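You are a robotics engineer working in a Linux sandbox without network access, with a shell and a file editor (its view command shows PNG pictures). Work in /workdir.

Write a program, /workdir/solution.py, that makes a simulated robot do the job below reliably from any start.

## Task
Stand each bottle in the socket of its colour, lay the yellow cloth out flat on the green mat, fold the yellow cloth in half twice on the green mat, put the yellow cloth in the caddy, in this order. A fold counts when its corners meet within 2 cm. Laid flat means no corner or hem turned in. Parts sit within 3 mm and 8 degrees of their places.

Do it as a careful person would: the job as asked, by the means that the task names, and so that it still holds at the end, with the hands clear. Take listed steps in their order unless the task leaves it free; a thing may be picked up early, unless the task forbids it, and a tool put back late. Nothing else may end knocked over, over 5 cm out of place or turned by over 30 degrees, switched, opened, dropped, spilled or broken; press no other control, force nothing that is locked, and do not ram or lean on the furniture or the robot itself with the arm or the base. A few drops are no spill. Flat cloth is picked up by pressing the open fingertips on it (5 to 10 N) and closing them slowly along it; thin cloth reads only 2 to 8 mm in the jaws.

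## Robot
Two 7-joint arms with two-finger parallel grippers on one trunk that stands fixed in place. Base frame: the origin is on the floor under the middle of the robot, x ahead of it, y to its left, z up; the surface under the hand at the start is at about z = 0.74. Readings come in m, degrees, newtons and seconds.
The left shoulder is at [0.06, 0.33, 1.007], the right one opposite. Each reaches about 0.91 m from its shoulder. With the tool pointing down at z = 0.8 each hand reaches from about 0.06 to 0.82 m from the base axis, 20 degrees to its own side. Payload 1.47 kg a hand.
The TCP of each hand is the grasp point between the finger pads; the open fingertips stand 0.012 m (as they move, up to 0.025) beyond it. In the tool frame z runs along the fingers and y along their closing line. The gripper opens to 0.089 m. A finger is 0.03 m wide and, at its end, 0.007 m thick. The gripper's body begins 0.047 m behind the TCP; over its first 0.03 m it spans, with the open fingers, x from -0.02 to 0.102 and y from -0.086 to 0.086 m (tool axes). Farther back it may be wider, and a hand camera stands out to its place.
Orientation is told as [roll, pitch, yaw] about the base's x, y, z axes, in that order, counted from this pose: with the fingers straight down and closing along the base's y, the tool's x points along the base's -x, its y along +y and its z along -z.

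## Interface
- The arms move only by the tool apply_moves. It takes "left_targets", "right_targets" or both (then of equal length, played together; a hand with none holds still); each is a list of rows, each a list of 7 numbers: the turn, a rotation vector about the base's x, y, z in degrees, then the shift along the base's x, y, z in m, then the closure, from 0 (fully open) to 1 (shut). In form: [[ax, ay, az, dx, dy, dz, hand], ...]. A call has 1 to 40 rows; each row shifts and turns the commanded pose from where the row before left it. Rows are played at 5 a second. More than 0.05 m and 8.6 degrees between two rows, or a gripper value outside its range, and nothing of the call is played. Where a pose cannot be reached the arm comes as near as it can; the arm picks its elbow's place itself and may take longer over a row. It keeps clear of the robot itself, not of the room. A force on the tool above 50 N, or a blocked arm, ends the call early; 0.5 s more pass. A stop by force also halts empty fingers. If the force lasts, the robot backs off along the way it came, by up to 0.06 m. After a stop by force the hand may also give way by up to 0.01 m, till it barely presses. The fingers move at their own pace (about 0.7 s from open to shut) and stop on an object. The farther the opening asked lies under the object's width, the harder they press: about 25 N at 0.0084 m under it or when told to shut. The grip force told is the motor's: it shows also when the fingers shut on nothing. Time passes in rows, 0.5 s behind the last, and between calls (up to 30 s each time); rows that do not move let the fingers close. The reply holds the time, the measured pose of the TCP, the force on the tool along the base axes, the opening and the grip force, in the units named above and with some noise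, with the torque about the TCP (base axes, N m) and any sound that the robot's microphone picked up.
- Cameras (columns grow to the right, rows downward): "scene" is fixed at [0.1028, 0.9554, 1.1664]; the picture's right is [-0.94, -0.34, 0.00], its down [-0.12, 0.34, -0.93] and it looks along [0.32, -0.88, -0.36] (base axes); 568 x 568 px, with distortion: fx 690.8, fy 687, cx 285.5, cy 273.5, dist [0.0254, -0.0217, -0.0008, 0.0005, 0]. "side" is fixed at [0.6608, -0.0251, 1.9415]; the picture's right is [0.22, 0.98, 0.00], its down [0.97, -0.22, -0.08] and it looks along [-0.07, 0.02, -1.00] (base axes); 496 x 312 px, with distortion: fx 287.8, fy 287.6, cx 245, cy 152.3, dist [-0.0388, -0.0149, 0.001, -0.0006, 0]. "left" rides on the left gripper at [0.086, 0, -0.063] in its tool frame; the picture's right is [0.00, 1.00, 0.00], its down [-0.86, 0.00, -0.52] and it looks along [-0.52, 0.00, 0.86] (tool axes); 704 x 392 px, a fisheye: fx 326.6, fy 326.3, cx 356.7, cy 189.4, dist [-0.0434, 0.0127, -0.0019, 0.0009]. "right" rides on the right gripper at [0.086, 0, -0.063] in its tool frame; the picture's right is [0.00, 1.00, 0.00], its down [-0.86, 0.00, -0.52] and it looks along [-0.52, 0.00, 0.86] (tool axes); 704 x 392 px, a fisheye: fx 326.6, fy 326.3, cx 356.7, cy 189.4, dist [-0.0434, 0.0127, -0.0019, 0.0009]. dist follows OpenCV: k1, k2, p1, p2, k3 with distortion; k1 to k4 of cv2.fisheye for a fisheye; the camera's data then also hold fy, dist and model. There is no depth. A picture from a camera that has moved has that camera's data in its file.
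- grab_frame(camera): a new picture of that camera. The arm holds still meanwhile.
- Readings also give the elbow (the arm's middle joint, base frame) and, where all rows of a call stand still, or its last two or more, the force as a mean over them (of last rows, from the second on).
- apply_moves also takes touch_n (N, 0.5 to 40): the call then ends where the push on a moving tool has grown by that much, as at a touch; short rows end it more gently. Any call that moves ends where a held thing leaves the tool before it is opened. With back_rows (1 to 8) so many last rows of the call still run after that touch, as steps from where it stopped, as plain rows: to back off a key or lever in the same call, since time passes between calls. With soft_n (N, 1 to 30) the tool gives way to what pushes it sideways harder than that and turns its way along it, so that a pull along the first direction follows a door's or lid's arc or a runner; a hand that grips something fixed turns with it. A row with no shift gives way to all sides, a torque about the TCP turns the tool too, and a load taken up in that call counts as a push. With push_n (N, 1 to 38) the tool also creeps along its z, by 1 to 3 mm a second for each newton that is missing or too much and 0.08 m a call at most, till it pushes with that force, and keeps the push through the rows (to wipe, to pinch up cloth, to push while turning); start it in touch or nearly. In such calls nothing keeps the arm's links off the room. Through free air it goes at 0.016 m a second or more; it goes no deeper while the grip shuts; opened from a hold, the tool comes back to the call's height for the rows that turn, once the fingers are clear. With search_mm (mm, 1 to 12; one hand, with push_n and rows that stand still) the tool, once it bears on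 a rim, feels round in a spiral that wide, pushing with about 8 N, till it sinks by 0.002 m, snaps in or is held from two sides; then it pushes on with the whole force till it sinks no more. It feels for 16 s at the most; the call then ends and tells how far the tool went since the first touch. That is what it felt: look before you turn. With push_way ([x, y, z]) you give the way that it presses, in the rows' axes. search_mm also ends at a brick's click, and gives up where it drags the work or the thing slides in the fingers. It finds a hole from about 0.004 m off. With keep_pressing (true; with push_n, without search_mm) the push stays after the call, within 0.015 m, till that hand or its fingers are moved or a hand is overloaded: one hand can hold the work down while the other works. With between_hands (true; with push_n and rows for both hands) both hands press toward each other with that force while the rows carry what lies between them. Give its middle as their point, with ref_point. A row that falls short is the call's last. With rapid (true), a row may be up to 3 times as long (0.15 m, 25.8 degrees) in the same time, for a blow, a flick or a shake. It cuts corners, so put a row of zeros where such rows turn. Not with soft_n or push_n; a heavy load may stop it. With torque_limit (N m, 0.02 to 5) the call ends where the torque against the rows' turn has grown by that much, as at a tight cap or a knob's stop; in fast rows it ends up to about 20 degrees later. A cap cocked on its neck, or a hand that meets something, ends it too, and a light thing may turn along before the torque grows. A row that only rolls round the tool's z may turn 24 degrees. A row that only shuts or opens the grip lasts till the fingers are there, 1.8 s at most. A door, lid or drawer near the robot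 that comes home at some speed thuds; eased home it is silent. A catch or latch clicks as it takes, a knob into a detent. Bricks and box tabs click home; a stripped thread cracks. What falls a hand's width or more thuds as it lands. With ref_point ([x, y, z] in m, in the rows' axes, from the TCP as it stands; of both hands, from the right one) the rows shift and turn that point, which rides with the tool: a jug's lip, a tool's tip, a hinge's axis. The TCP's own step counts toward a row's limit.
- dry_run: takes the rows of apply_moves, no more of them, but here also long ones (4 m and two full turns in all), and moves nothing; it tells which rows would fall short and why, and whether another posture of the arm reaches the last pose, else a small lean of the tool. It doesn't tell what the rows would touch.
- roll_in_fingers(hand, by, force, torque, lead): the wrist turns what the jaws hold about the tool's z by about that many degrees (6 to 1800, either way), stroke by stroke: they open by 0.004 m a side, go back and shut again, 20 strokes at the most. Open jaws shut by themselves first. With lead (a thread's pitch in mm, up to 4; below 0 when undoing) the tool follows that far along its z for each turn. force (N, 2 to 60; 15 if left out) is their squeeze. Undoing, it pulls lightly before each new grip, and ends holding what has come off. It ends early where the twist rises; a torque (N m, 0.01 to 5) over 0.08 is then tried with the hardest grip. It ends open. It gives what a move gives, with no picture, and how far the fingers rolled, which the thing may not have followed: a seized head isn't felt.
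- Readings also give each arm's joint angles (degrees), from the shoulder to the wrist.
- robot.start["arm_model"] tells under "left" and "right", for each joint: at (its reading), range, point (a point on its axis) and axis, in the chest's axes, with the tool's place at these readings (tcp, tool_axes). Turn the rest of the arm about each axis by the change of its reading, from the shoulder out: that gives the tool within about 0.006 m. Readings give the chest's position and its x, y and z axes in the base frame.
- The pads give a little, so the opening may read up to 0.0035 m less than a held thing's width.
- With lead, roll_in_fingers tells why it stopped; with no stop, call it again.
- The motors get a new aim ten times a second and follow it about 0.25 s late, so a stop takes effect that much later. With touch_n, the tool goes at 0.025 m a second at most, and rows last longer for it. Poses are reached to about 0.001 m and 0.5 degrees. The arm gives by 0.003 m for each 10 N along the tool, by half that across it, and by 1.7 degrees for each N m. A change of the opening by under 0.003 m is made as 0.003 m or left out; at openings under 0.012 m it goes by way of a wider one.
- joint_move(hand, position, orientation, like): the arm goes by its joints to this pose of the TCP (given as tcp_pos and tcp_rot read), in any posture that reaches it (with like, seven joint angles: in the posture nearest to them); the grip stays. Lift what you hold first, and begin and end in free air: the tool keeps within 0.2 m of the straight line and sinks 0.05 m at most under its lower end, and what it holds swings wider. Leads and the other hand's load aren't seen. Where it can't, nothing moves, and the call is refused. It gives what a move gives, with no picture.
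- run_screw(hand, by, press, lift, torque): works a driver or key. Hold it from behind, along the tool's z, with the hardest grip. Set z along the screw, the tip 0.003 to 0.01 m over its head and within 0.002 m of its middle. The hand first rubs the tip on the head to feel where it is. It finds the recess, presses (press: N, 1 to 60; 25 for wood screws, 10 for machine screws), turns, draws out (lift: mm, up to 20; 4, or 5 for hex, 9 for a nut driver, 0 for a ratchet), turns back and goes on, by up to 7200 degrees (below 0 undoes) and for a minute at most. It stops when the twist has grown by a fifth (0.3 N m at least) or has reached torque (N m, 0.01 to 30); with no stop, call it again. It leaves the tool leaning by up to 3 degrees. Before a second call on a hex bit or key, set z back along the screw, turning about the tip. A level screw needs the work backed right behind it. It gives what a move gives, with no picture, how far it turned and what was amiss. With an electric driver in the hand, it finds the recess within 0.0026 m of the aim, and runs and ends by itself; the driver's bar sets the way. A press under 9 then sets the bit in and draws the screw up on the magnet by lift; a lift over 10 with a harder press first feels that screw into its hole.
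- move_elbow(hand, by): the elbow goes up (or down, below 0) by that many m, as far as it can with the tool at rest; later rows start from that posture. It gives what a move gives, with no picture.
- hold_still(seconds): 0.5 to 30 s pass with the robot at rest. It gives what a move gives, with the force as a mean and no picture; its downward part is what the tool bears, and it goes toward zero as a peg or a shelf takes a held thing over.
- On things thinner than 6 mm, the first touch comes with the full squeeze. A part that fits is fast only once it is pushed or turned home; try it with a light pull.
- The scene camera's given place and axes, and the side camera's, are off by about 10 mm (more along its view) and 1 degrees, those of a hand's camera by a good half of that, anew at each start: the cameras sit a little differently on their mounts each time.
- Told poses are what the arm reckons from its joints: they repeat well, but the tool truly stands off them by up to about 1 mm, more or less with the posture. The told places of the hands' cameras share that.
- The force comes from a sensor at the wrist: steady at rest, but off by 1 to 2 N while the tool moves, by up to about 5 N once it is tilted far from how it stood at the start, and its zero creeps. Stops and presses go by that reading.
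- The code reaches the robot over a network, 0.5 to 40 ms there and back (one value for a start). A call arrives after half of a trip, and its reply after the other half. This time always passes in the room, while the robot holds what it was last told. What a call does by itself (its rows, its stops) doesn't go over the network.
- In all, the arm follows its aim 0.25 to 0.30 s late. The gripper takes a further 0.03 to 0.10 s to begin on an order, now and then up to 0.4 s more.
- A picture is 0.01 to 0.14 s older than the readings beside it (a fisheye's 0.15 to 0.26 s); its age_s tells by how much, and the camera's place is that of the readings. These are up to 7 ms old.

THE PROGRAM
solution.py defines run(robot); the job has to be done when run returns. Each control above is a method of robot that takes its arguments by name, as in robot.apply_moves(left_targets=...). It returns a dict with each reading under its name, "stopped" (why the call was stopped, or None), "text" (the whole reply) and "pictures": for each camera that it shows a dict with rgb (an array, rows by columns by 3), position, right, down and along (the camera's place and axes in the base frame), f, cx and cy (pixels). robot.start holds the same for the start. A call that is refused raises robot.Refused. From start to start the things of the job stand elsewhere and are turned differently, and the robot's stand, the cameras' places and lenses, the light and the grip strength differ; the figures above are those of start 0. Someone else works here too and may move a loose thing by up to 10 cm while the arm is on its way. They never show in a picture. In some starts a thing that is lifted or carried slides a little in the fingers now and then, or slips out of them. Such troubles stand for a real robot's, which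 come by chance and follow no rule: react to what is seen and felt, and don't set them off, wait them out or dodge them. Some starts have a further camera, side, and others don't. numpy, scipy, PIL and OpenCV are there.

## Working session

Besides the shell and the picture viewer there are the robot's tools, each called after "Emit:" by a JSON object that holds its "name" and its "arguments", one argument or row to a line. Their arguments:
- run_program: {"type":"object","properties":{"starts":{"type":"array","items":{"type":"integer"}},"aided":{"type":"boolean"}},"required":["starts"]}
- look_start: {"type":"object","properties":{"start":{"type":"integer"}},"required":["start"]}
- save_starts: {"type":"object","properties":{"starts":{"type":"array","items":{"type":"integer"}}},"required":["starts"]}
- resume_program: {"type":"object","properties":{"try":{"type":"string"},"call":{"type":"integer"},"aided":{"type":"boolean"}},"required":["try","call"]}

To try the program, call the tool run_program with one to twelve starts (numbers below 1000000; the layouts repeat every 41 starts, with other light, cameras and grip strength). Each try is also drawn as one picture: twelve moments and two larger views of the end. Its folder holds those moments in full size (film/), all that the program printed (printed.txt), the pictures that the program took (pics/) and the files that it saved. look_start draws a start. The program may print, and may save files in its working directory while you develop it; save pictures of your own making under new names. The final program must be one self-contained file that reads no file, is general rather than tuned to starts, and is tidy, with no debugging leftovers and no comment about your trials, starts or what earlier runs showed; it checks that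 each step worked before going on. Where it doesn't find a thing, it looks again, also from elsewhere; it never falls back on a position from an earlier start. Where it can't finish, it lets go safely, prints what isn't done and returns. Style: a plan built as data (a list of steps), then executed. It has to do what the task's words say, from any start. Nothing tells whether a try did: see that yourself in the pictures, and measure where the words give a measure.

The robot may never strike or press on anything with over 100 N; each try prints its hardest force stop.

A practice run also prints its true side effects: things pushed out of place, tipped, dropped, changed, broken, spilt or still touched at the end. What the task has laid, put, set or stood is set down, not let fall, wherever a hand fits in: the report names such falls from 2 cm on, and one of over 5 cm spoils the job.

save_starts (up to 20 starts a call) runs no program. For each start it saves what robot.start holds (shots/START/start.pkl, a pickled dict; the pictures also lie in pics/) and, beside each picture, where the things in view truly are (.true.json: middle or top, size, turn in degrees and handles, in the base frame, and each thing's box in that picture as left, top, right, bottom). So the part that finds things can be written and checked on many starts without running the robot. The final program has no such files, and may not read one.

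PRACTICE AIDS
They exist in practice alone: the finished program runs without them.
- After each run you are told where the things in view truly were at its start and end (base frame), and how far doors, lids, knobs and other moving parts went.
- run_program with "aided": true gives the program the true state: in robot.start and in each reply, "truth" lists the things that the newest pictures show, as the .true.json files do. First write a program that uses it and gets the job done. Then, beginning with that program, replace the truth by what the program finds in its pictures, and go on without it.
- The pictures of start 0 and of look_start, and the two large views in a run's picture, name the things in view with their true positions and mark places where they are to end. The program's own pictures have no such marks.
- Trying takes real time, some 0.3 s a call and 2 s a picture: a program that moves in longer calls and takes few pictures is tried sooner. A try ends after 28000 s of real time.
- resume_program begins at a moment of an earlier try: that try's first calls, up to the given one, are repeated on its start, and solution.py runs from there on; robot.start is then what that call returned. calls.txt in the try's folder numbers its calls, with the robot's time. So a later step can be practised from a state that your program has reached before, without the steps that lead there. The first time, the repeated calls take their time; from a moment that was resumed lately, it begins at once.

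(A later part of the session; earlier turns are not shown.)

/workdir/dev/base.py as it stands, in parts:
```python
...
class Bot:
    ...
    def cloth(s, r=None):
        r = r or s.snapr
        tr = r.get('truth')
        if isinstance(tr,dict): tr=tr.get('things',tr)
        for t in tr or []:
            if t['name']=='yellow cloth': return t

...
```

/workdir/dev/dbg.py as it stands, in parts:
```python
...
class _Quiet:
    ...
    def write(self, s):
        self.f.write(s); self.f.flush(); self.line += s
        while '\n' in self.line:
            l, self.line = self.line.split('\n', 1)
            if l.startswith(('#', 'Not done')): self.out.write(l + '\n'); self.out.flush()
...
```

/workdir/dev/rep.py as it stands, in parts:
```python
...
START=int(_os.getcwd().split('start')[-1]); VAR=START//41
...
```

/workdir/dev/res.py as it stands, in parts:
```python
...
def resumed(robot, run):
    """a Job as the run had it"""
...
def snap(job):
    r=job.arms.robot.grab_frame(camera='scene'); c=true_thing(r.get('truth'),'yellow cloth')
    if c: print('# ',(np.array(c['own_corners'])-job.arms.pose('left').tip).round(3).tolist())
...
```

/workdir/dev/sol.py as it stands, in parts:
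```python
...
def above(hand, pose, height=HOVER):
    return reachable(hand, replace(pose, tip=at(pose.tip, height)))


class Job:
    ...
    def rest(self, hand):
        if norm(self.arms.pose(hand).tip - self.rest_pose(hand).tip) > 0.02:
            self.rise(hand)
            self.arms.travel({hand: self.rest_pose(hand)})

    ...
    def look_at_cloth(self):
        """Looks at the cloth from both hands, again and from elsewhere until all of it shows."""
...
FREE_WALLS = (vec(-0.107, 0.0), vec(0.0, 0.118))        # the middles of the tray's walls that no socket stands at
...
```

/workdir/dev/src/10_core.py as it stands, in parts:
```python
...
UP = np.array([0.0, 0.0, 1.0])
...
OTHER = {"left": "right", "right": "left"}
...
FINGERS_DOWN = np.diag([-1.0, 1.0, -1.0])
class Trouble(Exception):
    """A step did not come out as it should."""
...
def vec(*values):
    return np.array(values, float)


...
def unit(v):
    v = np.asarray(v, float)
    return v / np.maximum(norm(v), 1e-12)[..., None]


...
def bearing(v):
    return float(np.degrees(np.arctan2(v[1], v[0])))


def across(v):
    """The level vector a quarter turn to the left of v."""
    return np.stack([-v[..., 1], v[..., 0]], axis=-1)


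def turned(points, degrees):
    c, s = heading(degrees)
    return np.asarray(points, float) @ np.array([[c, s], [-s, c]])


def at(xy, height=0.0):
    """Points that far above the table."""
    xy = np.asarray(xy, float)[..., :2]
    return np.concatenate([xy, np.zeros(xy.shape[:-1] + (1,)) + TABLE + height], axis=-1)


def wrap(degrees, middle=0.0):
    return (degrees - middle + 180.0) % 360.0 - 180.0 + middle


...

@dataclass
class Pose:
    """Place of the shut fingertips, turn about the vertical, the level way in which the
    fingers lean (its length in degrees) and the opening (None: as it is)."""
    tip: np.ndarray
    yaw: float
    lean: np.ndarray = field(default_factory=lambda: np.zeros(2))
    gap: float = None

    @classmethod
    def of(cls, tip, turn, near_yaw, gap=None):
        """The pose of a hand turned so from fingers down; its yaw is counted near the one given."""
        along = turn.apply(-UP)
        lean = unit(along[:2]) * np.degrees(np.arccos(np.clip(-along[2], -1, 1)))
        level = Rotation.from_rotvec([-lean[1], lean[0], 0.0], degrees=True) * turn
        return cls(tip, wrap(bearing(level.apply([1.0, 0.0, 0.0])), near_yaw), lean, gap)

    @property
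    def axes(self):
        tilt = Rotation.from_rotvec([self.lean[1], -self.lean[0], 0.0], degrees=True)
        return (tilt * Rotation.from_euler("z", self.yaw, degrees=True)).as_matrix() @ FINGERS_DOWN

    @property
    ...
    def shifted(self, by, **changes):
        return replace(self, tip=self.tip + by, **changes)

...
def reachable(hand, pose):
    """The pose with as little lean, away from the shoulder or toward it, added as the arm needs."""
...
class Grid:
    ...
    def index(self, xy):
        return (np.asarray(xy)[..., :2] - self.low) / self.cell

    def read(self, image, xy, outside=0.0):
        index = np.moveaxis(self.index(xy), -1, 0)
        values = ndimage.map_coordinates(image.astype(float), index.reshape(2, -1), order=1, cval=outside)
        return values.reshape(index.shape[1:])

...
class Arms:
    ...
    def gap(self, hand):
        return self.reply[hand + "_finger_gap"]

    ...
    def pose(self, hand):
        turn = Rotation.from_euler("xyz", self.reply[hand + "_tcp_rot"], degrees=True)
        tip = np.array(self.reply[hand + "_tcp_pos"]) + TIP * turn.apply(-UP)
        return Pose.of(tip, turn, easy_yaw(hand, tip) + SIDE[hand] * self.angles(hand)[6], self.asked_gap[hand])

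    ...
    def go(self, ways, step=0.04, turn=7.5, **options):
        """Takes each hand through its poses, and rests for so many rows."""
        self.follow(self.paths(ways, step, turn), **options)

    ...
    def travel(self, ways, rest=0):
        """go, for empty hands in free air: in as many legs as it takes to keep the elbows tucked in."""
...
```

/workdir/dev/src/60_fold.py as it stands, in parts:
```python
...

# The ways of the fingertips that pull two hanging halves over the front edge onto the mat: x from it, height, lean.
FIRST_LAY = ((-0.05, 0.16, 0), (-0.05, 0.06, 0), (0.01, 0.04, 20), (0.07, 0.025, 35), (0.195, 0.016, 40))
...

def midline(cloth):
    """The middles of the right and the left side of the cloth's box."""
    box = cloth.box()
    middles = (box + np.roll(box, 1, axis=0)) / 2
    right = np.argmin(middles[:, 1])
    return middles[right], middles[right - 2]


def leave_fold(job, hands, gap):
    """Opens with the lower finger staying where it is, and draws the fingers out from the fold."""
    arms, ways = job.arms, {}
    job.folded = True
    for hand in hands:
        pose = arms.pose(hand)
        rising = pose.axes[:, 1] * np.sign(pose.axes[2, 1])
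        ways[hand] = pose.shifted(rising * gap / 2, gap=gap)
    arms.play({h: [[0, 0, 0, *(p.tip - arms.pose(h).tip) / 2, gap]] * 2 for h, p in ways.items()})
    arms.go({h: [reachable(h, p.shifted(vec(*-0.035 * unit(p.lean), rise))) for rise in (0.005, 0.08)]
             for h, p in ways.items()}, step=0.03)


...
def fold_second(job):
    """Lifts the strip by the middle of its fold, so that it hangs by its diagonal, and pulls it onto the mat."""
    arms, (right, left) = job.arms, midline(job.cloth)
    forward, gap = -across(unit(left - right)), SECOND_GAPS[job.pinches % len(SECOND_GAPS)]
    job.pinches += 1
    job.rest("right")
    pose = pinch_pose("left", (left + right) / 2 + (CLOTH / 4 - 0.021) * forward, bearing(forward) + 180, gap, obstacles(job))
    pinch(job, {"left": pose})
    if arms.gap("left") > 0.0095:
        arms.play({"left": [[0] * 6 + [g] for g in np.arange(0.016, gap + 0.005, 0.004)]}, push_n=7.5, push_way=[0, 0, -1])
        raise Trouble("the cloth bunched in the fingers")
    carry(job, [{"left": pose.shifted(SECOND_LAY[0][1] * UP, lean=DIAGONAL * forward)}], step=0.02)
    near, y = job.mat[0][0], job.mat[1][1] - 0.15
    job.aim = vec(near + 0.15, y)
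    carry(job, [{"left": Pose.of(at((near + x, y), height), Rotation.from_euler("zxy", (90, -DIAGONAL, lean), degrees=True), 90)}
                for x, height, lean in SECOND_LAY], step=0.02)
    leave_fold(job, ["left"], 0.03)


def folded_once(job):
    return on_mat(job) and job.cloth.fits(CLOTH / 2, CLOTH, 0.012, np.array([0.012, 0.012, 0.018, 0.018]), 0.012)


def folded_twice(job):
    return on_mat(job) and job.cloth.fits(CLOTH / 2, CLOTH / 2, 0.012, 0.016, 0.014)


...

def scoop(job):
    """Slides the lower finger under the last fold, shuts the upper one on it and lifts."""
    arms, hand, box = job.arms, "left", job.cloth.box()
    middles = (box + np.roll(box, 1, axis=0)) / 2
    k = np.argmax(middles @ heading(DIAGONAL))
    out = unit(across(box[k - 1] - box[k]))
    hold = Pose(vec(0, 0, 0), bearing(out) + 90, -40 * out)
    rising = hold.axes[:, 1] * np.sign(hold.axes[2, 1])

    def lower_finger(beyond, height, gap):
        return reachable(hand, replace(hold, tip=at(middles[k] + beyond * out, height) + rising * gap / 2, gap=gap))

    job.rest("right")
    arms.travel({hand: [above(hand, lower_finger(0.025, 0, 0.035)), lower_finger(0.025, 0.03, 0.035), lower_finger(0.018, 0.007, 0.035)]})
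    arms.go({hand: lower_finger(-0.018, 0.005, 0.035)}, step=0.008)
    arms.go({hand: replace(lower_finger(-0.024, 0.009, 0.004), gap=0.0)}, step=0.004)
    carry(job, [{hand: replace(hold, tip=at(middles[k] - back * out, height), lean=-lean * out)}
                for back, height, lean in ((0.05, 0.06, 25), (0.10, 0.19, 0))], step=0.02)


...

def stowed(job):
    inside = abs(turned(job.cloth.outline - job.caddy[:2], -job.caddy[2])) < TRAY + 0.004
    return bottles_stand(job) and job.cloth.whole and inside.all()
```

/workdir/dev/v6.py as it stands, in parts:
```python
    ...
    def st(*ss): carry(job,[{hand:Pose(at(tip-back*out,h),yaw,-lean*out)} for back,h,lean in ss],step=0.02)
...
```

```bash
cd /workdir/dev; for f in dbg.py rep.py res.py snap.py v6.py s1.py lim.py mk.sh smoke.py; do echo "=== $f"; cat $f; done
```

```text
=== dbg.py


# ---- development logging (not part of the final program)
import time as _time, pickle as _pickle
_play, _look = Arms.play, Arms.look
_T0 = _time.time()
def _log_play(self, rows, **options):
    t = _time.time(); guess = {}
    for h, r in rows.items():
        q = self.angles(h); tcp, ax = self.chain[h].solve(q)[:2]
        for row in r:
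            tcp = tcp + row[3:6]; ax = Rotation.from_rotvec(row[:3], degrees=True).as_matrix() @ ax; q = self.chain[h].track(q, tcp, ax)
        guess[h] = self.chain[h].solve(q)[3][1][1:].round(2)
    try:
        _play(self, rows, **options)
    finally:
        L = self.reply
        x = [l[:100] for l in L['text'].split('\n') if not any(l.startswith(k) for k in ('time_s', 'left_', 'right_', 'chest', 'stops so', 'hardest press', 'left joints allow', 'right joints allow')) and 'as was asked' not in l]
        if VERBOSE or x:
            print('   . n%d t%.1f r%.0f' % (len(next(iter(rows.values()))), L['time_s'], _time.time() - t),
                  *['%s%s y%.0f l%s F%s g%.1f b%s p%s' % (h[0], self.pose(h).tip.round(4).tolist(), self.pose(h).yaw, self.pose(h).lean.round().tolist(), L[h + '_force'], L[h + '_finger_gap'] * 1000, self.chain[h].solve(self.angles(h))[3][1][1:].round(2), guess[h]) for h in rows],
                  'TOUCH' if self.touched else '', *x)
def _log_look(self, hand):
    r = self.robot.grab_frame(camera=hand)
    self.truth = r.get('truth')
    self.count = getattr(self, 'count', 0) + 1
    v = View(r['pictures'][hand], self.mount[hand]); v.truth = self.truth; v.number = self.count
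    if SAVE:
        _pickle.dump(dict(picture=r['pictures'][hand], hand=hand, mount=self.mount[hand].copy(), truth=self.truth, t=self.reply['time_s'],
                          state={k: x for k, x in self.reply.items() if k not in ('pictures', 'truth')}), open('v%03d.pkl' % self.count, 'wb'))
    return v
_tuck = Arms.tuck
def _log_tuck(self, hand, way):
    q = self.angles(hand); t = _time.time(); t0 = self.reply['time_s']
    n = _tuck(self, hand, way)
    if VERBOSE and self.reply['time_s'] != t0:
        print('   . tuck', hand, q.round().tolist(), self.angles(hand).round().tolist(), self.chain[hand].solve(self.angles(hand))[3].round(2).tolist(), 't%.1f r%.0f' % (self.reply['time_s'], _time.time() - t), self.reply['stopped'] or '')
    return n
Arms.tuck = _log_tuck
Arms.play, Arms.look = _log_play, _log_look
VERBOSE, SAVE = True, True
def true_thing(truth, name):
    if isinstance(truth, dict): truth = truth.get('things', truth)
    return next((t for t in truth or [] if t['name'] == name), None)
def spy(arms, cam='scene'):
    r = arms.robot.grab_frame(camera=cam)
    c = true_thing(r.get('truth'), 'yellow cloth')
    if c: print('   CLOTH', c['own_corners'], c['lies_open'], c['top_z'])
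    return c

import sys as _sys
class _Quiet:
    """sends everything to log.txt; only lines that start with # are printed"""
    def __init__(self): self.f = open('log.txt', 'w'); self.out = _sys.stdout; self.line = ''
    def write(self, s):
        self.f.write(s); self.f.flush(); self.line += s
        while '\n' in self.line:
            l, self.line = self.line.split('\n', 1)
            if l.startswith(('#', 'Not done')): self.out.write(l + '\n'); self.out.flush()
    def flush(self): pass
_sys.stdout = _Quiet()
np.set_printoptions(suppress=True, precision=4, linewidth=200)
def revive(robot, run):
    """a Job with the mounts and caddy of an earlier run"""
    import glob, re
    job = Job(robot)
    for f in sorted(glob.glob('/workdir/runs/%s/v*.pkl' % run))[8:]:
        d = _pickle.load(open(f, 'rb')); job.arms.mount[d['hand']][:] = d['mount']
    return job
def which(robot, runs):
    """the earlier run that this resumed one continues"""
    import os
    s = os.getcwd().split('start')[-1]
    return next(r for r in runs if r.endswith('start' + s))
=== rep.py
# ---- reports for development
import os as _os
START=int(_os.getcwd().split('start')[-1]); VAR=START//41
NAMES={'blue':'bike wash bottle','green':'wet lube bottle','orange':'chain cleaner bottle','white':'dry lube bottle','purple':'frame polish bottle','red':'tyre sealant bottle'}
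_lac=Job.look_at_cloth; LAST=['start']
def _rep(job):
    n0=getattr(job.arms,'count',0)
    _lac(job); c=job.cloth; t=true_thing(job.arms.truth,'yellow cloth')
    o='# look %d%s %s A%.2f'%(job.arms.count,'+'*((job.arms.count-n0)//2-1),LAST[0],c.area/CLOTH**2)
    if c.area>0.9*CLOTH**2 or LAST[0][:4] in('fold','stow','put_'): o+=' box %s f%d'%(' '.join('%d'%round(x*1000) for x in c.sides()),round(c.flaw()*1000))
    if t:
        k=np.array(t['own_corners']); P=[(i,j) for i in range(4) for j in range(i)]
        d=np.sort([norm(k[i]-k[j]) for i,j in P]); e=np.sort([norm((k[i]-k[j])[:2]) for i,j in P]); I=lambda v:' '.join('%d'%round(x*1000) for x in v)
        o+=' |%.2f z %s'%(t['lies_open'],I(k[:,2]-0.74))
        if LAST[0]=='fold_first': o+=' d %s'%I(d[:2])
        elif LAST[0] in('fold_second','stow','put_caddy_back'): o+=' d %s xy %s'%(I(d[-1:]),I(e[-1:]))
        elif t['lies_open']>0.9: o+=' d %s'%I(d[[0,1,4,5]])
    print(o+' t%d'%job.arms.reply['time_s'])
Job.look_at_cloth=_rep
def _named(f):
    def g(job,*a):
        LAST[0]=f.__name__; print('==',f.__name__,'call?',job.arms.reply['time_s'])
        try: return f(job,*a)
        except Trouble as e: print('# TROUBLE',f.__name__,str(e)[:70],'t%d'%job.arms.reply['time_s']); raise
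    g.__name__=f.__name__; return g
_spread=spread
def spread(job,g):
    LAST[0]='spread'; t=true_thing(job.arms.truth,'yellow cloth')
    if t:
        k=np.array(t['own_corners'])[:,:2]; LAST[0]+='(%s)'%','.join('%d'%np.argmin(norm(k-c.place))+('' if norm(k-c.place).min()<0.012 else '?') for c in g.corners)
    _spread(job,g)
unfold=_named(unfold); draw_back=_named(draw_back); iron=_named(iron); shake_out=_named(shake_out)
_survey=survey
def survey(job):
    try: _survey(job)
    except Trouble as e: print('# TROUBLE survey',e,[b.name for b in job.bottles]); raise
def replan(): 
    global PLAN
    PLAN=tuple(replace(s,do=_named(globals()[s.do.__name__]),done=globals()[s.done.__name__]) for s in PLAN)
_run=run
def run(robot):
    replan(); _run(robot); print('# real %.0f'%(_time.time()-_T0))
=== res.py
def bottles_stand(job): return True
def resumed(robot, run):
    """a Job as the run had it"""
    import glob
    job=revive(robot,run); job.arms.truth=None
    ds=[_pickle.load(open(f,'rb')) for f in sorted(glob.glob('/workdir/runs/%s/v*.pkl'%run))[:8]]
    views=[View(d['picture'],job.arms.mount[d['hand']]) for d in ds]
    job.caddy=job.home=fit_caddy(views,spot_caddy(views[:2]))[0]; job.mat=find_mat(views[:2]); job.bottles=find_bottles(views[2:],job.caddy[:2],0.3)
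    job.aim=vec(job.mat[0][0]+0.13,lane(job))
    return job
def snap(job):
    r=job.arms.robot.grab_frame(camera='scene'); c=true_thing(r.get('truth'),'yellow cloth')
    if c: print('# ',(np.array(c['own_corners'])-job.arms.pose('left').tip).round(3).tolist())
RUN=int(_os.getcwd().split('/')[-1].split('_')[0]) if _os.getcwd().split('/')[-1][0].isdigit() else 0
=== snap.py
def corners_now(job):
    r=job.arms.robot.grab_frame(camera='scene'); c=true_thing(r.get('truth'),'yellow cloth')
    return None if not c else np.array(c['own_corners'])
def snap(job,tag,hand='left'):
    k=corners_now(job); p=job.arms.pose(hand)
    if k is not None: print('# ',tag,'g%.1f'%(job.arms.gap(hand)*1000),*[','.join('%d'%round(1000*x) for x in c-p.tip) for c in k],'D%d'%(1000*norm(k[:,None]-k).max()))
=== v6.py
def run(robot):
    V=RUN%3
    job=resumed(robot,'045_start%d'%START); job.look_at_cloth(); LAST[0]='stow'
    arms, hand, box = job.arms, "left", job.cloth.box()
    k=np.argmax(box[:,0]); out=unit(box[k]-box[k-2]); o=job.cloth.outline; tip=box[k]+out*((o-box[k])@out).max()
    print('# V',V,box[k],tip)
    job.rest("right"); yaw=bearing(out)+90
    if V==0:
        hold = Pose(vec(0, 0, 0), yaw, -40 * out); rising = hold.axes[:, 1] * np.sign(hold.axes[2, 1])
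        def lower_finger(beyond, height, gap):
            return reachable(hand, replace(hold, tip=at(tip + beyond * out, height) + rising * gap / 2, gap=gap))
        arms.travel({hand: [above(hand, lower_finger(0.025, 0, 0.035)), lower_finger(0.025, 0.03, 0.035), lower_finger(0.012, 0.006, 0.035)]}); snap(job,'before')
        arms.go({hand: lower_finger(-0.022, 0.004, 0.035)}, step=0.008); snap(job,'under')
        arms.go({hand: replace(lower_finger(-0.026, 0.009, 0.004), gap=0.0)}, step=0.004); snap(job,'shut')
    if V==1:
        gap=0.044; pose=Pose(at(tip+(gap/2-0.032)*out),yaw,vec(0,0),gap)
        press(job,{hand:pose.shifted(0.004*UP)},6); snap(job,'before')
        arms.play({hand:[[0,0,0,*(-0.002*out),0,g] for g in (*np.arange(gap-0.004,0.011,-0.004),)]},push_n=6,push_way=[0,0,-1]); snap(job,'under')
        arms.play({hand:[[0,0,0,*(-0.004*out),0,0]]},push_n=6,push_way=[0,0,-1]); snap(job,'shut')
    if V==2:
        yaw+=90; pose=Pose(at(tip-0.008*out),yaw,vec(0,0),0.06)
        press(job,{hand:pose},4); snap(job,'before')
        arms.play({hand:[[0]*6+[g] for g in np.arange(0.054,0.011,-0.006)]},push_n=4,push_way=[0,0,-1]); snap(job,'under')
        arms.play({hand:[[0]*7]},push_n=4,push_way=[0,0,-1]); snap(job,'shut')
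    def st(*ss): carry(job,[{hand:Pose(at(tip-back*out,h),yaw,-lean*out)} for back,h,lean in ss],step=0.02)
    st((0.03,0.05,20),(0.15,0.21,0),(0.27,0.25,0)); snap(job,'hang')
    st((0.27,0.225,0),(0.20,0.20,0),(0.16,0.175,5)); snap(job,'brush')
    st((0.06,0.08,20),(-0.02,0.02,30)); snap(job,'laid')
    if V==2: arms.set_gap([hand],0.04,rest=1); job.rise(hand)
    else: leave_fold(job,[hand],0.03)
    job.look_at_cloth()
=== s1.py
def bottles_stand(job): return len(job.bottles)==6
def has_room(job): return True
def caddy_is_back(job): return folded_twice(job)
=== lim.py
PLAN=tuple(replace(s,tries=n) for s,n in zip(PLAN,(9,2,8,2,3,2,1)))
=== mk.sh
#!/bin/bash
# mk.sh [extra files]: build dev/sol.py from the parts; with extras also solution.py = parts + extras
cd /workdir; cat dev/src/*.py > dev/sol.py
if [ $# -gt 0 ]; then cat dev/sol.py dev/dbg.py "$@" > solution.py; fi
=== smoke.py
# smoke.py RUN [n]: runs solution.py on the stand-in with that run's pictures, until they are used up
import os,sys,runpy,traceback
from mock import *
rr=sys.argv[1]; r=Mock(); r.frames=[pickle.load(open(f,'rb')) for f in sorted(glob.glob('/workdir/runs/%s/v*.pkl'%rr))]
if len(sys.argv)>2: r.frames=r.frames[:8*(len(sys.argv)<4)]+[r.frames[int(n)+k] for n in sys.argv[2].split(',') for k in (-2,-1)]
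os.makedirs('/tmp/smoke_start'+rr.split('start')[1],exist_ok=True); os.chdir('/tmp/smoke_start'+rr.split('start')[1])
try: runpy.run_path('/workdir/solution.py')['run'](r)
except IndexError as e:
    if 'pop from empty' not in str(e): traceback.print_exc()
print('# smoke: calls',r.calls,'tucks',r.tucks,'out %.2f'%r.out)
```

```bash
cd /workdir/dev; python3 - <<'E'
import re
p='src/10_core.py'; s=open(p).read()
s=s.replace('''@dataclass
class Pose:''','''def tilt(lean):
    """The turn that points downward fingers toward this level way, by its length in degrees."""
    return Rotation.from_rotvec([lean[1], -lean[0], 0.0], degrees=True)


@dataclass
class Pose:''')
s=s.replace('''    @classmethod
    def of(cls, tip, turn, near_yaw, gap=None):''','''    @classmethod
    def of(cls, tip, turn, near_yaw, gap=None):''')
s=s.replace('''        level = Rotation.from_rotvec([-lean[1], lean[0], 0.0], degrees=True) * turn
        return cls(tip, wrap(bearing(level.apply([1.0, 0.0, 0.0])), near_yaw), lean, gap)

    @property
    def axes(self):
        tilt = Rotation.from_rotvec([self.lean[1], -self.lean[0], 0.0], degrees=True)
        return (tilt * Rotation.from_euler("z", self.yaw, degrees=True)).as_matrix() @ FINGERS_DOWN
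''','''        return cls(tip, wrap(bearing((tilt(-lean) * turn).apply([1.0, 0.0, 0.0])), near_yaw), lean, gap)

    @property
    def turn(self):
        return tilt(self.lean) * Rotation.from_euler("z", self.yaw, degrees=True)

    @property
    def axes(self):
        return self.turn.as_matrix() @ FINGERS_DOWN
''')
open(p,'w').write(s)

p='src/60_fold.py'; s=open(p).read()
a=s.index('# The ways of the fingertips that pull'); b=s.index('def midline')
s=s[:a]+'''# The way of the fingertips that pulls two hanging halves over the front edge onto the mat: x from it, height, lean.
FIRST_LAY = ((-0.05, 0.16, 0), (-0.05, 0.06, 0), (0.01, 0.04, 20), (0.07, 0.025, 35), (0.195, 0.016, 40))
# The way that brushes a cloth down flat that hangs by its diagonal: how far before the way's end, height, lean.
SECOND_LAY = ((0.29, 0.225, 0), (0.22, 0.195, 0), (0.18, 0.165, 5), (0.08, 0.075, 20), (0.0, 0.02, 32))
SECOND_GAPS = (0.058, 0.052, 0.064)         # the openings that the strip is pinched with, try by try
DIAGONAL = 38                               # the hand's tilt at which the strip hangs by its diagonal


'''+s[b:]
a=s.index('    carry(job, [{"left": pose.shifted(SECOND_LAY[0][1]'); b=s.index('def folded_once')
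s=s[:a]+'''    hanging = pose.shifted(SECOND_LAY[0][1] * UP, lean=DIAGONAL * forward)
    way, end = across(forward), vec(job.mat[0][0] + 0.15, job.mat[1][1] - 0.04)
    job.aim = end - 0.1 * way
    stations = [Pose.of(at(end - back * way, height), tilt(-lean * way) * hanging.turn, pose.yaw)
                for back, height, lean in SECOND_LAY]
    carry(job, [{"left": p} for p in (hanging, stations[0])], step=0.02, rest=3)
    carry(job, [{"left": p} for p in stations[1:]], step=0.02)
    leave_fold(job, ["left"], 0.03)


'''+s[b:]
a=s.index('def scoop'); b=s.index('def stowed')
s=s[:a]+'''SCOOP_LEAN, SCOOP_GAP = 40, 0.035
# The way that lays the hanging cloth along the tray's diagonal: how far from its middle to the free corner, height, lean.
TRAY_LAY = ((0.12, 0.27, 0), (-0.115, 0.26, 0), (-0.115, 0.212, 0), (-0.075, 0.178, 5), (0.025, 0.08, 20), (0.10, 0.024, 30))


def scoop(job, hand):
    """Slides the lower finger under the corner where the folds meet, shuts the upper one on it and lifts."""
    arms, box = job.arms, job.cloth.box()
    k = np.argmax(box[:, 1])
    out = unit(box[k] - box[k - 2])
    corner = box[k] + out * ((job.cloth.outline - box[k]) @ out).max()
    hold = Pose(vec(0, 0, 0), wrap(bearing(out) + 90, 180), -SCOOP_LEAN * out)
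    rising = hold.axes[:, 1] * np.sign(hold.axes[2, 1])

    def lower_finger(beyond, height, gap=SCOOP_GAP):
        return reachable(hand, replace(hold, tip=at(corner + beyond * out, height) + rising * gap / 2, gap=gap))

    job.rest(OTHER[hand])
    arms.travel({hand: [above(hand, lower_finger(0.025, 0)), lower_finger(0.025, 0.03), lower_finger(0.012, 0.006)]})
    arms.go({hand: lower_finger(-0.022, 0.004)}, step=0.008)
    arms.go({hand: replace(lower_finger(-0.026, 0.009, 0.004), gap=0.0)}, step=0.004)
    if arms.gap(hand) < 0.0028:
        leave_fold(job, [hand], SCOOP_GAP)
        raise Trouble("the fingers missed some of the layers")
    carry(job, [{hand: Pose(at(corner - back * out, height), hold.yaw, -lean * out)}
                for back, height, lean in ((0.03, 0.05, 20), (0.15, 0.21, 0), (0.17, TRAY_LAY[0][1], 0))], step=0.02)


def stow(job):
    """Lays the folded cloth in the tray, from the corner at the bottles to the free one."""
    arms, hand = job.arms, "left"
    way = turned(unit(sum(FREE_WALLS)), job.caddy[2])
    ways = [[reachable(hand, Pose(at(job.caddy[:2] + along * way, height), yaw, -lean * way)) for along, height, lean in TRAY_LAY]
            for yaw in wrap(bearing(way) + vec(90, 270), 150)]
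    stations = min(ways, key=lambda poses: abs(poses[-1].yaw - 150))
    scoop(job, hand)
    job.aim = job.caddy[:2]
    carry(job, [{hand: p} for p in stations[:2]], step=0.025, rest=3)
    carry(job, [{hand: p} for p in stations[2:]], step=0.02)
    leave_fold(job, [hand], 0.024, 0.025)


'''+s[b:]
s=s.replace("def leave_fold(job, hands, gap):","def leave_fold(job, hands, gap, back=0.035):").replace("vec(*-0.035 * unit(p.lean), rise)","vec(*-back * unit(p.lean), rise)")
open(p,'w').write(s)
E
cat > v7.py <<'E'
_carry=carry
def carry(job,st,**o):
    if len(st)>3:
        _carry(job,st[:2],**o); snap(job,'mid'); _carry(job,st[2:],**o)
    else: _carry(job,st,**o)
    snap(job,'carried')
def run(robot):
    job=resumed(robot,'045_start%d'%START); job.look_at_cloth(); LAST[0]='fold_second'
    fold_second(job); job.look_at_cloth(); print('#',folded_twice(job))
    scoop(job,'left')
E
./mk.sh dev/rep.py dev/res.py dev/snap.py dev/v7.py; python3 smoke.py 045_start83 18,20,20 x; ls /workdir/runs | tail -5; cat /workdir/runs/045_start83/printed.txt | tail -8
```

```text
# look 2 start A0.33 |0.33 z 1 7 6 2 t0
# look 4 fold_second A0.29 box 149 155 174 239 f37 |0.30 z 1 1 5 1 d 219 xy 219 t0
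# False
057_start83
058_start83
059_start83
060_start83
061_start83
# TROUBLE flatten the cloth slipped from the fingers t246
# look 20 spread(0,2?) A0.29 |0.30 z 1 1 5 1 t273
# span 0.238 [3.2, 2.0]
# look 22 spread(2?,0) A0.55 |0.53 z 21 2 1 1 t321
Not done: lay the cloth out flat
Not done: fold the cloth in half
Not done: fold the cloth in half again
# real 698Traceback (most recent call last):
  File "/workdir/dev/smoke.py", line 7, in <module>
    try: runpy.run_path('/workdir/solution.py')['run'](r)
         ~~~~~~~~~~~~~~~~~~~~~~~~~~~~~~~~~~~~~~~~~~~~~^^^
  File "/workdir/solution.py", line 1735, in run
    scoop(job,'left')
    ~~~~~^^^^^^^^^^^^
  File "/workdir/solution.py", line 1485, in scoop
    raise Trouble("the fingers missed some of the layers")
<run_path>.Trouble: the fingers missed some of the layers
```

Emit:
{"name": "resume_program", "arguments": {
  "try": "runs/045_start83",
  "call": 75,
  "aided": true
}}

```text
start 83: the program ran to its end; ended at 202 s after 29 calls; force stops 0; side effects: care cloth is still touched; picture: runs/062_start83/film.png
truly, at the start (base frame, m): bike wash bottle middle [0.368, -0.117, 0.803], turned -110.0 degrees; wet lube bottle middle [0.36, -0.039, 0.799], turned -97.0 degrees; chain cleaner bottle middle [0.37, 0.035, 0.798], turned -84.0 degrees; dry lube bottle middle [0.472, 0.037, 0.799], turned -70.0 degrees; frame polish bottle middle [0.465, -0.035, 0.794], turned -70.0 degrees; tyre sealant bottle middle [0.474, -0.115, 0.801], turned -70.0 degrees; yellow cloth middle [0.503, 0.299, 0.76], its own corners [[0.525, 0.154, 0.741], [0.514, 0.3, 0.741], [0.388, 0.401, 0.741], [0.598, 0.312, 0.741]], 30% lying open; green mat top [0.56, 0.125, 0.74], turned -90.0 degrees;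 caddy top [0.425, -0.041, 0.744], turned -90.0 degrees; folded red jersey middle [0.455, -0.375, 0.771], turned -89.0 degrees; care caddy middle [0.46, -0.075, 0.755], turned -90.0 degrees; folded red jersey middle [0.465, -0.37, 0.75], turned -91.0 degrees
truly, at the end (base frame, m): bike wash bottle middle [0.368, -0.117, 0.803], turned -110.0 degrees; wet lube bottle middle [0.36, -0.039, 0.799], turned -97.0 degrees; chain cleaner bottle middle [0.37, 0.035, 0.798], turned -84.0 degrees; dry lube bottle middle [0.472, 0.037, 0.799], turned -70.0 degrees; frame polish bottle middle [0.465, -0.035, 0.794], turned -70.0 degrees; tyre sealant bottle middle [0.474, -0.115, 0.801], turned -70.0 degrees; yellow cloth middle [0.408, 0.31, 0.926], its own corners [[0.389, 0.291, 0.822], [0.4, 0.311, 0.828], [0.42, 0.304, 0.823], [0.402, 0.29, 0.821]], 8% lying open; green mat top [0.56, 0.125, 0.74], turned -90.0 degrees; caddy top [0.425, -0.041, 0.744], turned -90.0 degrees; folded red jersey middle [0.455, -0.375, 0.771], turned -89.0 degrees; folded red jersey middle [0.465, -0.37, 0.75], turned -91.0 degrees; care caddy middle [0.46, -0.075, 0.755], turned -90.0 degrees; red junior jersey middle [0.773, 0.35, 0.772], its own corners (two of the hem, then the upper outer ends) [[0.694, 0.345, 0.741], [0.766, 0.354, 0.741], [0.822, 0.251, 0.741], [0.718, 0.426, 0.741]], the middle of its top edge [0.857, 0.327, 0.745], 21% lying open; new bearing middle [0.588, 0.613, 0.762], turned -90.0 degrees
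# look 2 start A0.53 |0.50 z 8 8 9 1 t151
#  carried g4.5 -48,-27,-193 -16,-5,-188 1,-6,-195 -29,-25,-196 D53
#  mid g4.5 -56,-69,-163 -25,-28,-163 2,-33,-163 -36,-70,-163 D68
#  carried g4.5 -56,-186,-16 -28,-172,-17 6,-188,-19 -34,-193,-19 D62
# look 4 fold_second A0.30 box 153 161 187 190 f21 |0.29 z 4 3 1 1 d 62 xy 62 t188
# False
#  carried g3.5 -32,-17,-187 -21,4,-181 -1,-3,-186 -19,-17,-188 D34
```

Emit:
{"name": "resume_program", "arguments": {
  "try": "runs/045_start44",
  "call": 68,
  "aided": true
}}

```text
start 44: the program ran to its end; ended at 195 s after 27 calls; force stops 0; side effects: care cloth is still touched; picture: runs/063_start44/film.png
truly, at the start (base frame, m): bike wash bottle middle [0.318, -0.117, 0.803], turned -110.0 degrees; wet lube bottle middle [0.31, -0.039, 0.799], turned -97.0 degrees; chain cleaner bottle middle [0.32, 0.035, 0.798], turned -84.0 degrees; dry lube bottle middle [0.422, 0.037, 0.799], turned -70.0 degrees; frame polish bottle middle [0.415, -0.035, 0.794], turned -70.0 degrees; tyre sealant bottle middle [0.424, -0.115, 0.801], turned -70.0 degrees; yellow cloth middle [0.466, 0.319, 0.761], its own corners [[0.502, 0.196, 0.743], [0.498, 0.315, 0.741], [0.348, 0.428, 0.741], [0.551, 0.316, 0.746]], 30% lying open; green mat top [0.51, 0.125, 0.74], turned -90.0 degrees; caddy top [0.375, -0.041, 0.744], turned -90.0 degrees; folded red jersey middle [0.405, -0.375, 0.771], turned -89.0 degrees; folded red jersey middle [0.415, -0.371, 0.75], turned -91.0 degrees; care caddy middle [0.41, -0.075, 0.755], turned -90.0 degrees
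truly, at the end (base frame, m): bike wash bottle middle [0.318, -0.117, 0.803], turned -110.0 degrees; wet lube bottle middle [0.31, -0.039, 0.799], turned -97.0 degrees; chain cleaner bottle middle [0.32, 0.035, 0.798], turned -84.0 degrees; dry lube bottle middle [0.422, 0.037, 0.799], turned -70.0 degrees; frame polish bottle middle [0.415, -0.035, 0.794], turned -70.0 degrees; tyre sealant bottle middle [0.424, -0.115, 0.801], turned -70.0 degrees; yellow cloth middle [0.363, 0.302, 0.926], its own corners [[0.347, 0.288, 0.823], [0.344, 0.303, 0.826], [0.361, 0.302, 0.82], [0.354, 0.287, 0.825]], 9% lying open; green mat top [0.51, 0.125, 0.74], turned -90.0 degrees; caddy top [0.375, -0.041, 0.744], turned -90.0 degrees; folded red jersey middle [0.405, -0.375, 0.771], turned -89.0 degrees; folded red jersey middle [0.415, -0.371, 0.75], turned -91.0 degrees; care caddy middle [0.41, -0.075, 0.755], turned -90.0 degrees; red junior jersey middle [0.723, 0.349, 0.772], its own corners (two of the hem, then the upper outer ends) [[0.644, 0.345, 0.741], [0.716, 0.353, 0.741], [0.772, 0.251, 0.741], [0.668, 0.426, 0.741]], the middle of its top edge [0.807, 0.327, 0.745], 21% lying open; new bearing middle [0.538, 0.613, 0.762], turned -90.0 degrees
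# look 2 start A0.53 |0.53 z 8 9 9 1 t146
#  carried g6.3 -23,-45,-199 -26,-11,-198 -13,-16,-205 -22,-40,-197 D34
#  mid g6.3 -33,-95,-164 -42,-47,-164 -27,-73,-164 -31,-80,-164 D48
#  carried g5.9 -42,-195,-9 -52,-173,-20 -32,-193,-20 -39,-193,-14 D28
# look 4 fold_second A0.24 box 145 155 157 160 f15 |0.25 z 11 1 1 6 d 28 xy 28 t182
# False
#  carried g4.4 -19,-15,-186 -23,1,-184 -5,0,-191 -13,-15,-185 D21
```

```bash
cd /workdir/runs; grep -n -B12 -A8 "slid in the fingers" 055_start105/log.txt | cut -c1-190 | head -90
```

```text
25-   . n3 t66.2 r2 r[0.5443, 0.1418, 0.794] y-135 l[-0.0, 0.0] F[-0.1, 0.2, 0.2] g58.0 b[-0.25  1.08] p[-0.25  1.08] 
26-   . n8 t68.3 r1 r[0.5449, 0.142, 0.8848] y-135 l[-0.0, 0.0] F[0.1, 0.2, 0.3] g58.0 b[-0.24  1.11] p[-0.24  1.1 ] 
27-== stand_bottle call? 68.3
28-   . n7 t70.5 r2 r[0.4406, -0.009, 0.8852] y-120 l[0.0, 0.0] F[-0.2, 0.3, 0.1] g52.0 b[-0.38  1.26] p[-0.38  1.26] 
29-   . n11 t75.2 r3 r[0.4422, -0.0106, 0.7827] y-120 l[-0.0, 0.0] F[-0.2, 0.2, 0.4] g52.0 b[-0.38  1.22] p[-0.38  1.22] 
30-   . n1 t76.3 r1 r[0.4418, -0.0103, 0.7827] y-120 l[-0.0, 0.0] F[-0.7, 1.0, 0.8] g36.4 b[-0.38  1.22] p[-0.38  1.22] 
31-   . n3 t77.6 r2 r[0.4421, -0.0095, 0.8187] y-120 l[-0.0, -0.0] F[-0.4, 0.4, 2.0] g36.4 b[-0.38  1.24] p[-0.38  1.24] 
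32-   . n7 t78.5 r1 r[0.442, -0.0096, 0.819] y-120 l[-0.0, -0.0] F[-0.1, -0.2, 0.8] g36.4 b[-0.38  1.24] p[-0.36  1.22] TOUCH
33-   . n1 t79.2 r1 r[0.4421, -0.0097, 0.8203] y-120 l[0.0, 0.0] F[0.0, 0.3, -0.8] g36.4 b[-0.38  1.24] p[-0.38  1.24] 
34-   . n11 t80.3 r1 r[0.4423, -0.009, 0.8188] y-120 l[0.0, -0.0] F[-0.1, 0.2, 0.6] g36.4 b[-0.38  1.24] p[-0.38  1.22] TOUCH
35-   . n3 t81.8 r1 r[0.4424, -0.009, 0.8188] y-120 l[0.0, -0.0] F[-0.1, 0.3, 0.0] g51.6 b[-0.38  1.24] p[-0.38  1.24] 
36-   . n7 t83.8 r2 r[0.4423, -0.0096, 0.8847] y-120 l[-0.0, 0.0] F[0.0, 0.2, 0.3] g51.6 b[-0.38  1.26] p[-0.38  1.26] 
37:# TROUBLE stand_bottle the purple bottle slid in the fingers t83
38:Trouble at 'stand each bottle in its socket': the purple bottle slid in the fingers
39-   . n2 t84.7 r1 r[0.4422, -0.01, 0.9404] y-120 l[0.0, 0.0] F[0.4, 0.0, -0.1] g51.6 b[-0.37  1.28] p[-0.38  1.28] 
40-== stand_bottle call? 84.7
41-   . n4 t86.2 r1 r[0.4411, -0.0114, 0.8842] y-120 l[-0.0, 0.0] F[0.0, 0.3, 0.0] g51.6 b[-0.38  1.26] p[-0.38  1.26] 
42-   . n11 t90.8 r4 r[0.4416, -0.012, 0.7832] y-120 l[0.0, -0.0] F[-0.1, 0.4, 0.3] g51.6 b[-0.37  1.22] p[-0.37  1.22] 
43-   . n1 t91.8 r2 r[0.4411, -0.0124, 0.7837] y-120 l[0.0, -0.0] F[0.2, 0.7, 0.4] g36.4 b[-0.38  1.22] p[-0.37  1.22] 
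44-   . n3 t92.9 r1 r[0.4418, -0.0122, 0.8175] y-120 l[0.0, -0.0] F[-0.1, 0.3, -1.2] g36.4 b[-0.38  1.24] p[-0.38  1.24] 
45-   . n7 t94.8 r2 r[0.4421, 0.021, 0.818] y-120 l[-0.0, 0.0] F[0.0, 0.5, -1.0] g36.4 b[-0.36  1.22] p[-0.36  1.22] 
46-   . n7 t96.8 r2 r[0.4427, 0.0533, 0.8187] y-120 l[0.0, 0.0] F[0.1, 0.2, -0.9] g36.4 b[-0.34  1.21] p[-0.34  1.21] 
47-   . n7 t98.7 r3 r[0.443, 0.085, 0.8177] y-120 l[0.0, -0.0] F[0.0, 0.3, -1.0] g36.4 b[-0.32  1.19] p[-0.32  1.19] 
48-   . n7 t100.5 r2 r[0.445, 0.1166, 0.8166] y-120 l[0.0, 0.0] F[0.0, 0.1, -0.1] g0.0 b[-0.3   1.17] p[-0.29  1.17]  stopped in row 7 (right hand): the held thing left the tool; the command
49-   . n3 t102.0 r1 r[0.4451, 0.117, 0.8171] y-120 l[0.0, 0.0] F[0.0, 0.3, 0.0] g52.0 b[-0.3   1.17] p[-0.3   1.17] 
50-   . n6 t103.7 r2 r[0.4452, 0.1164, 0.8847] y-120 l[0.0, 0.0] F[0.1, 0.1, 0.1] g52.0 b[-0.3   1.19] p[-0.3   1.19] 
51:# TROUBLE stand_bottle the purple bottle slid in the fingers t103
52:Trouble at 'stand each bottle in its socket': the purple bottle slid in the fingers
53-   . n2 t104.7 r1 r[0.4451, 0.1161, 0.9394] y-120 l[0.0, 0.0] F[0.3, -0.2, -0.2] g52.0 b[-0.3  1.2] p[-0.3  1.2] 
54-   . n11 t107.4 r3 l[0.4499, 0.1899, 1.0599] y180 l[22.0, 0.0] F[-0.1, 0.1, 0.1] g88.8 b[0.19 1.25] p[0.19 1.25] r[0.4495, -0.2096, 1.061] y-180 l[22.0, 0.0] F[0.0, 0.1, 0.3] g88.8 b[-0.3
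55-   . n8 t110.0 r2 l[0.3602, 0.461, 0.9799] y180 l[0.0, -0.0] F[0.0, -0.4, 0.2] g88.8 b[0.21 1.29] p[0.21 1.29] 
56-   . tuck right [-12.0, -36.0, 26.0, 134.0, 13.0, 58.0, 8.0] [-5.0, -34.0, 20.0, 134.0, 8.0, 57.0, 12.0] [[-0.06, -0.3, 1.28], [-0.04, -0.39, 1.3]] t111.1 r1 
57-   . n12 t114.0 r3 r[0.408, -0.0352, 0.9402] y-250 l[8.0, -21.0] F[0.1, 0.3, 0.0] g88.8 b[-0.27  1.31] p[-0.27  1.31] 
58-   . tuck right [-62.0, -20.0, 104.0, 111.0, -1.0, 73.0, 113.0] [18.0, 8.0, 34.0, 110.0, -23.0, 77.0, 130.0] [[0.13, -0.28, 1.29], [0.2, -0.33, 1.28]] t116.7 r3 
59-   . n15 t120.2 r3 r[0.3966, 0.0001, 0.9404] y-160 l[21.0, 7.0] F[-0.1, 0.5, 0.1] g88.8 b[-0.38  1.31] p[-0.38  1.31] 
60-   . n15 t123.8 r3 r[0.4219, -0.0124, 0.9393] y-70 l[-8.0, 21.0] F[0.1, 0.2, -0.1] g88.8 b[-0.39  1.3 ] p[-0.39  1.3 ] 
```

```bash
cd /workdir/runs; for r in 055_*; do echo "$r $(grep -c 'Trouble at .stand' $r/log.txt) | $(grep 'left the tool' $r/log.txt | wc -l) | $(grep -c 'Trouble at.*slipped' $r/log.txt)"; done; grep -h "left the tool" 055_*/log.txt 0[0-4]*/log.txt | cut -c1-230 | head -20
```

```text
055_start101 2 | 2 | 0
055_start105 2 | 1 | 0
055_start107 3 | 1 | 1
055_start109 2 | 2 | 0
055_start110 0 | 0 | 0
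055_start113 2 | 1 | 1
055_start114 0 | 0 | 0
055_start115 0 | 0 | 0
055_start116 0 | 3 | 3
055_start117 0 | 0 | 1
055_start118 0 | 0 | 0
055_start119 4 | 2 | 2
   . n3 t54.1 r1 r[0.4252, -0.215, 0.8279] y-225 l[0.0, -0.0] F[-0.4, -0.3, 0.5] g21.7 b[-0.34  1.32] p[-0.34  1.32]  stopped in row 3 (right hand): the held thing left the tool; the commanded pose is now the measured 
   . n7 t136.8 r2 r[0.5068, -0.2613, 0.8239] y-150 l[0.0, -0.0] F[-0.6, 0.7, 0.3] g21.3 b[-0.32  1.31] p[-0.32  1.31]  stopped in row 7 (right hand): the held thing left the tool; the commanded pose is now the measured 
   . n7 t100.5 r2 r[0.445, 0.1166, 0.8166] y-120 l[0.0, 0.0] F[0.0, 0.1, -0.1] g0.0 b[-0.3   1.17] p[-0.29  1.17]  stopped in row 7 (right hand): the held thing left the tool; the commanded pose is now the measured 
   . n17 t320.4 r20 l[0.4007, 0.4193, 1.0896] y90 l[-0.0, -28.0] F[-0.1, 0.3, -0.3] g0.0 b[0.24 1.3 ] p[0.24 1.3 ] r[0.3998, 0.2074, 1.0892] y-90 l[0.0, 28.0] F[-0.1, -0.5, -0.5] g2.0 b[-0.31  1.27] p[-0.31  1.27]  stopped in row 
   . n7 t54.8 r1 r[0.4085, 0.0696, 0.8285] y-120 l[0.0, 0.0] F[-1.1, -0.3, 1.0] g21.9 b[-0.34  1.2 ] p[-0.33  1.18]  stopped in row 1 (right hand): the held thing left the tool; the commanded pose is now the measured 
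   . n7 t122.1 r3 r[0.3937, -0.035, 0.8239] y-150 l[-0.0, -0.0] F[0.8, 0.1, -0.1] g21.3 b[-0.38  1.28] p[-0.37  1.27]  stopped in row 5 (right hand): the held thing left the tool; the commanded pose is now the measured 
   . n3 t352.4 r7 l[0.3627, 0.293, 0.8195] y93 l[0.0, 0.0] F[0.1, -0.5, 0.2] g2.0 b[0.46 1.29] p[0.46 1.29] r[0.497, 0.152, 0.821] y32 l[0.0, -0.0] F[-0.2, 0.2, 0.1] g0.0 b[-0.26  1.09] p[-0.26  1.09]  stopped in row 3 (right hand
   . n24 t273.3 r24 l[0.559, 0.444, 0.7535] y135 l[30.0, -0.0] F[0.2, -0.3, -0.2] g0.0 b[0.34 1.28] p[0.34 1.28] r[0.5596, 0.0398, 0.7551] y-135 l[30.0, -0.0] F[-0.2, -1.1, 0.5] g1.5 b[-0.27  1.23] p[-0.27  1.22]  stopped in row 2
   . n35 t438.1 r4 l[0.4255, 0.2798, 0.8376] y83 l[0.0, -0.0] F[0.2, -0.1, 0.4] g0.0 b[0.45 1.29] p[0.34 1.23]  stopped in row 4 (left hand): the held thing left the tool; the commanded pose is now the measured o
   . n34 t551.8 r7 l[0.4008, 0.3534, 1.0897] y270 l[-0.0, -28.0] F[-0.2, -0.1, -0.1] g2.0 b[0.2  1.29] p[0.24 1.3 ] r[0.4, 0.0691, 1.0898] y-90 l[0.0, 28.0] F[0.3, 0.4, 0.5] g0.0 b[-0.38  1.31] p[-0.4   1.31]  stopped in row 8 (ri
   . n3 t388.5 r7 l[0.4503, 0.3355, 0.8128] y302 l[-0.0, 0.0] F[-0.1, 0.1, 0.1] g1.7 b[0.22 1.3 ] p[0.21 1.29] r[0.53, 0.2077, 0.8112] y25 l[4.0, 2.0] F[0.4, -0.4, -0.1] g0.3 b[-0.2   1.07] p[-0.2   1.07]  stopped in row 3 (right 
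   . n18 t661.8 r13 l[0.4243, -0.1011, 0.7643] y179 l[0.0, 10.0] F[0.1, 0.4, 0.0] g0.3 b[0.07 1.18] p[0.08 1.19]  stopped in row 18 (left hand): the held thing left the tool; the commanded pose is now the measured 
   . n23 t61.6 r12 l[0.3859, 0.414, 0.9835] y155 l[-0.0, -17.0] F[0.1, 0.0, -0.1] g0.0 b[0.24 1.31] r[0.4568, 0.2628, 0.9841] y-106 l[8.0, 26.0] F[0.2, 0.5, -0.8] g2.8 b[-0.26  1.21]  stopped in row 15 (left hand): the held thing 
   . n3 t128.6 r9 l[0.358, 0.3746, 0.8149] y77 l[-1.0, 0.0] F[0.0, 0.3, 0.2] g2.0 b[0.24 1.3 ] r[0.4918, 0.1191, 0.8124] y-5 l[-0.0, -1.0] F[0.0, 0.3, -0.1] g0.0 b[-0.29  1.14]  stopped in row 3 (right hand): the held thing left t
   . n18 t108.0 r6 r[0.5614, 0.0358, 0.8364] y-150 l[-0.0, 0.0] F[-0.2, 0.0, 0.1] g0.0 b[-0.32  1.19]  stopped in row 16 (right hand): the held thing left the tool; the commanded pose is now the measured
   . n17 t162.1 r3 r[0.4325, -0.0363, 0.8636] y-240 l[-0.0, -0.0] F[-0.5, -0.1, 0.4] g0.0 b[-0.36  1.29] p[-0.34  1.23]  stopped in row 8 (right hand): the held thing left the tool; the commanded pose is now the measured 
   . n19 t137.2 r6 r[0.3134, 0.0625, 0.8625] y-135 l[-0.0, -0.0] F[0.2, 0.4, -0.1] g15.9 b[-0.33  1.29] p[-0.33  1.29]  stopped in row 19 (right hand): the held thing left the tool; the commanded pose is now the measured
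   . n3 t121.2 r5 l[0.551, 0.3615, 0.8161] y138 l[-0.0, -0.0] F[-0.2, -0.3, -0.4] g0.0 b[0.38 1.29] p[0.38 1.29] r[0.5554, 0.0756, 0.8123] y-128 l[-0.0, -1.0] F[-0.5, -0.7, -0.1] g2.7 b[-0.29  1.15] p[-0.29  1.15]  stopped in row 
   . n34 t77.5 r3 l[0.4137, 0.462, 0.9147] y76 l[0.0, 0.0] F[0.2, 0.0, -0.3] g0.0 b[0.25 1.31] p[0.24 1.25]  stopped in row 4 (left hand): the held thing left the tool; the commanded pose is now the measured o
   . n24 t79.3 r6 l[0.4261, 0.396, 0.9104] y204 l[0.0, -9.0] F[-0.2, -0.2, 0.0] g0.0 b[0.18 1.28] p[0.23 1.3 ] r[0.5068, 0.2988, 0.9124] y-109 l[11.0, 30.0] F[0.7, 0.0, 0.2] g2.5 b[-0.13  1.22] p[-0.24  1.3 ]  stopped in row 9 (le
```

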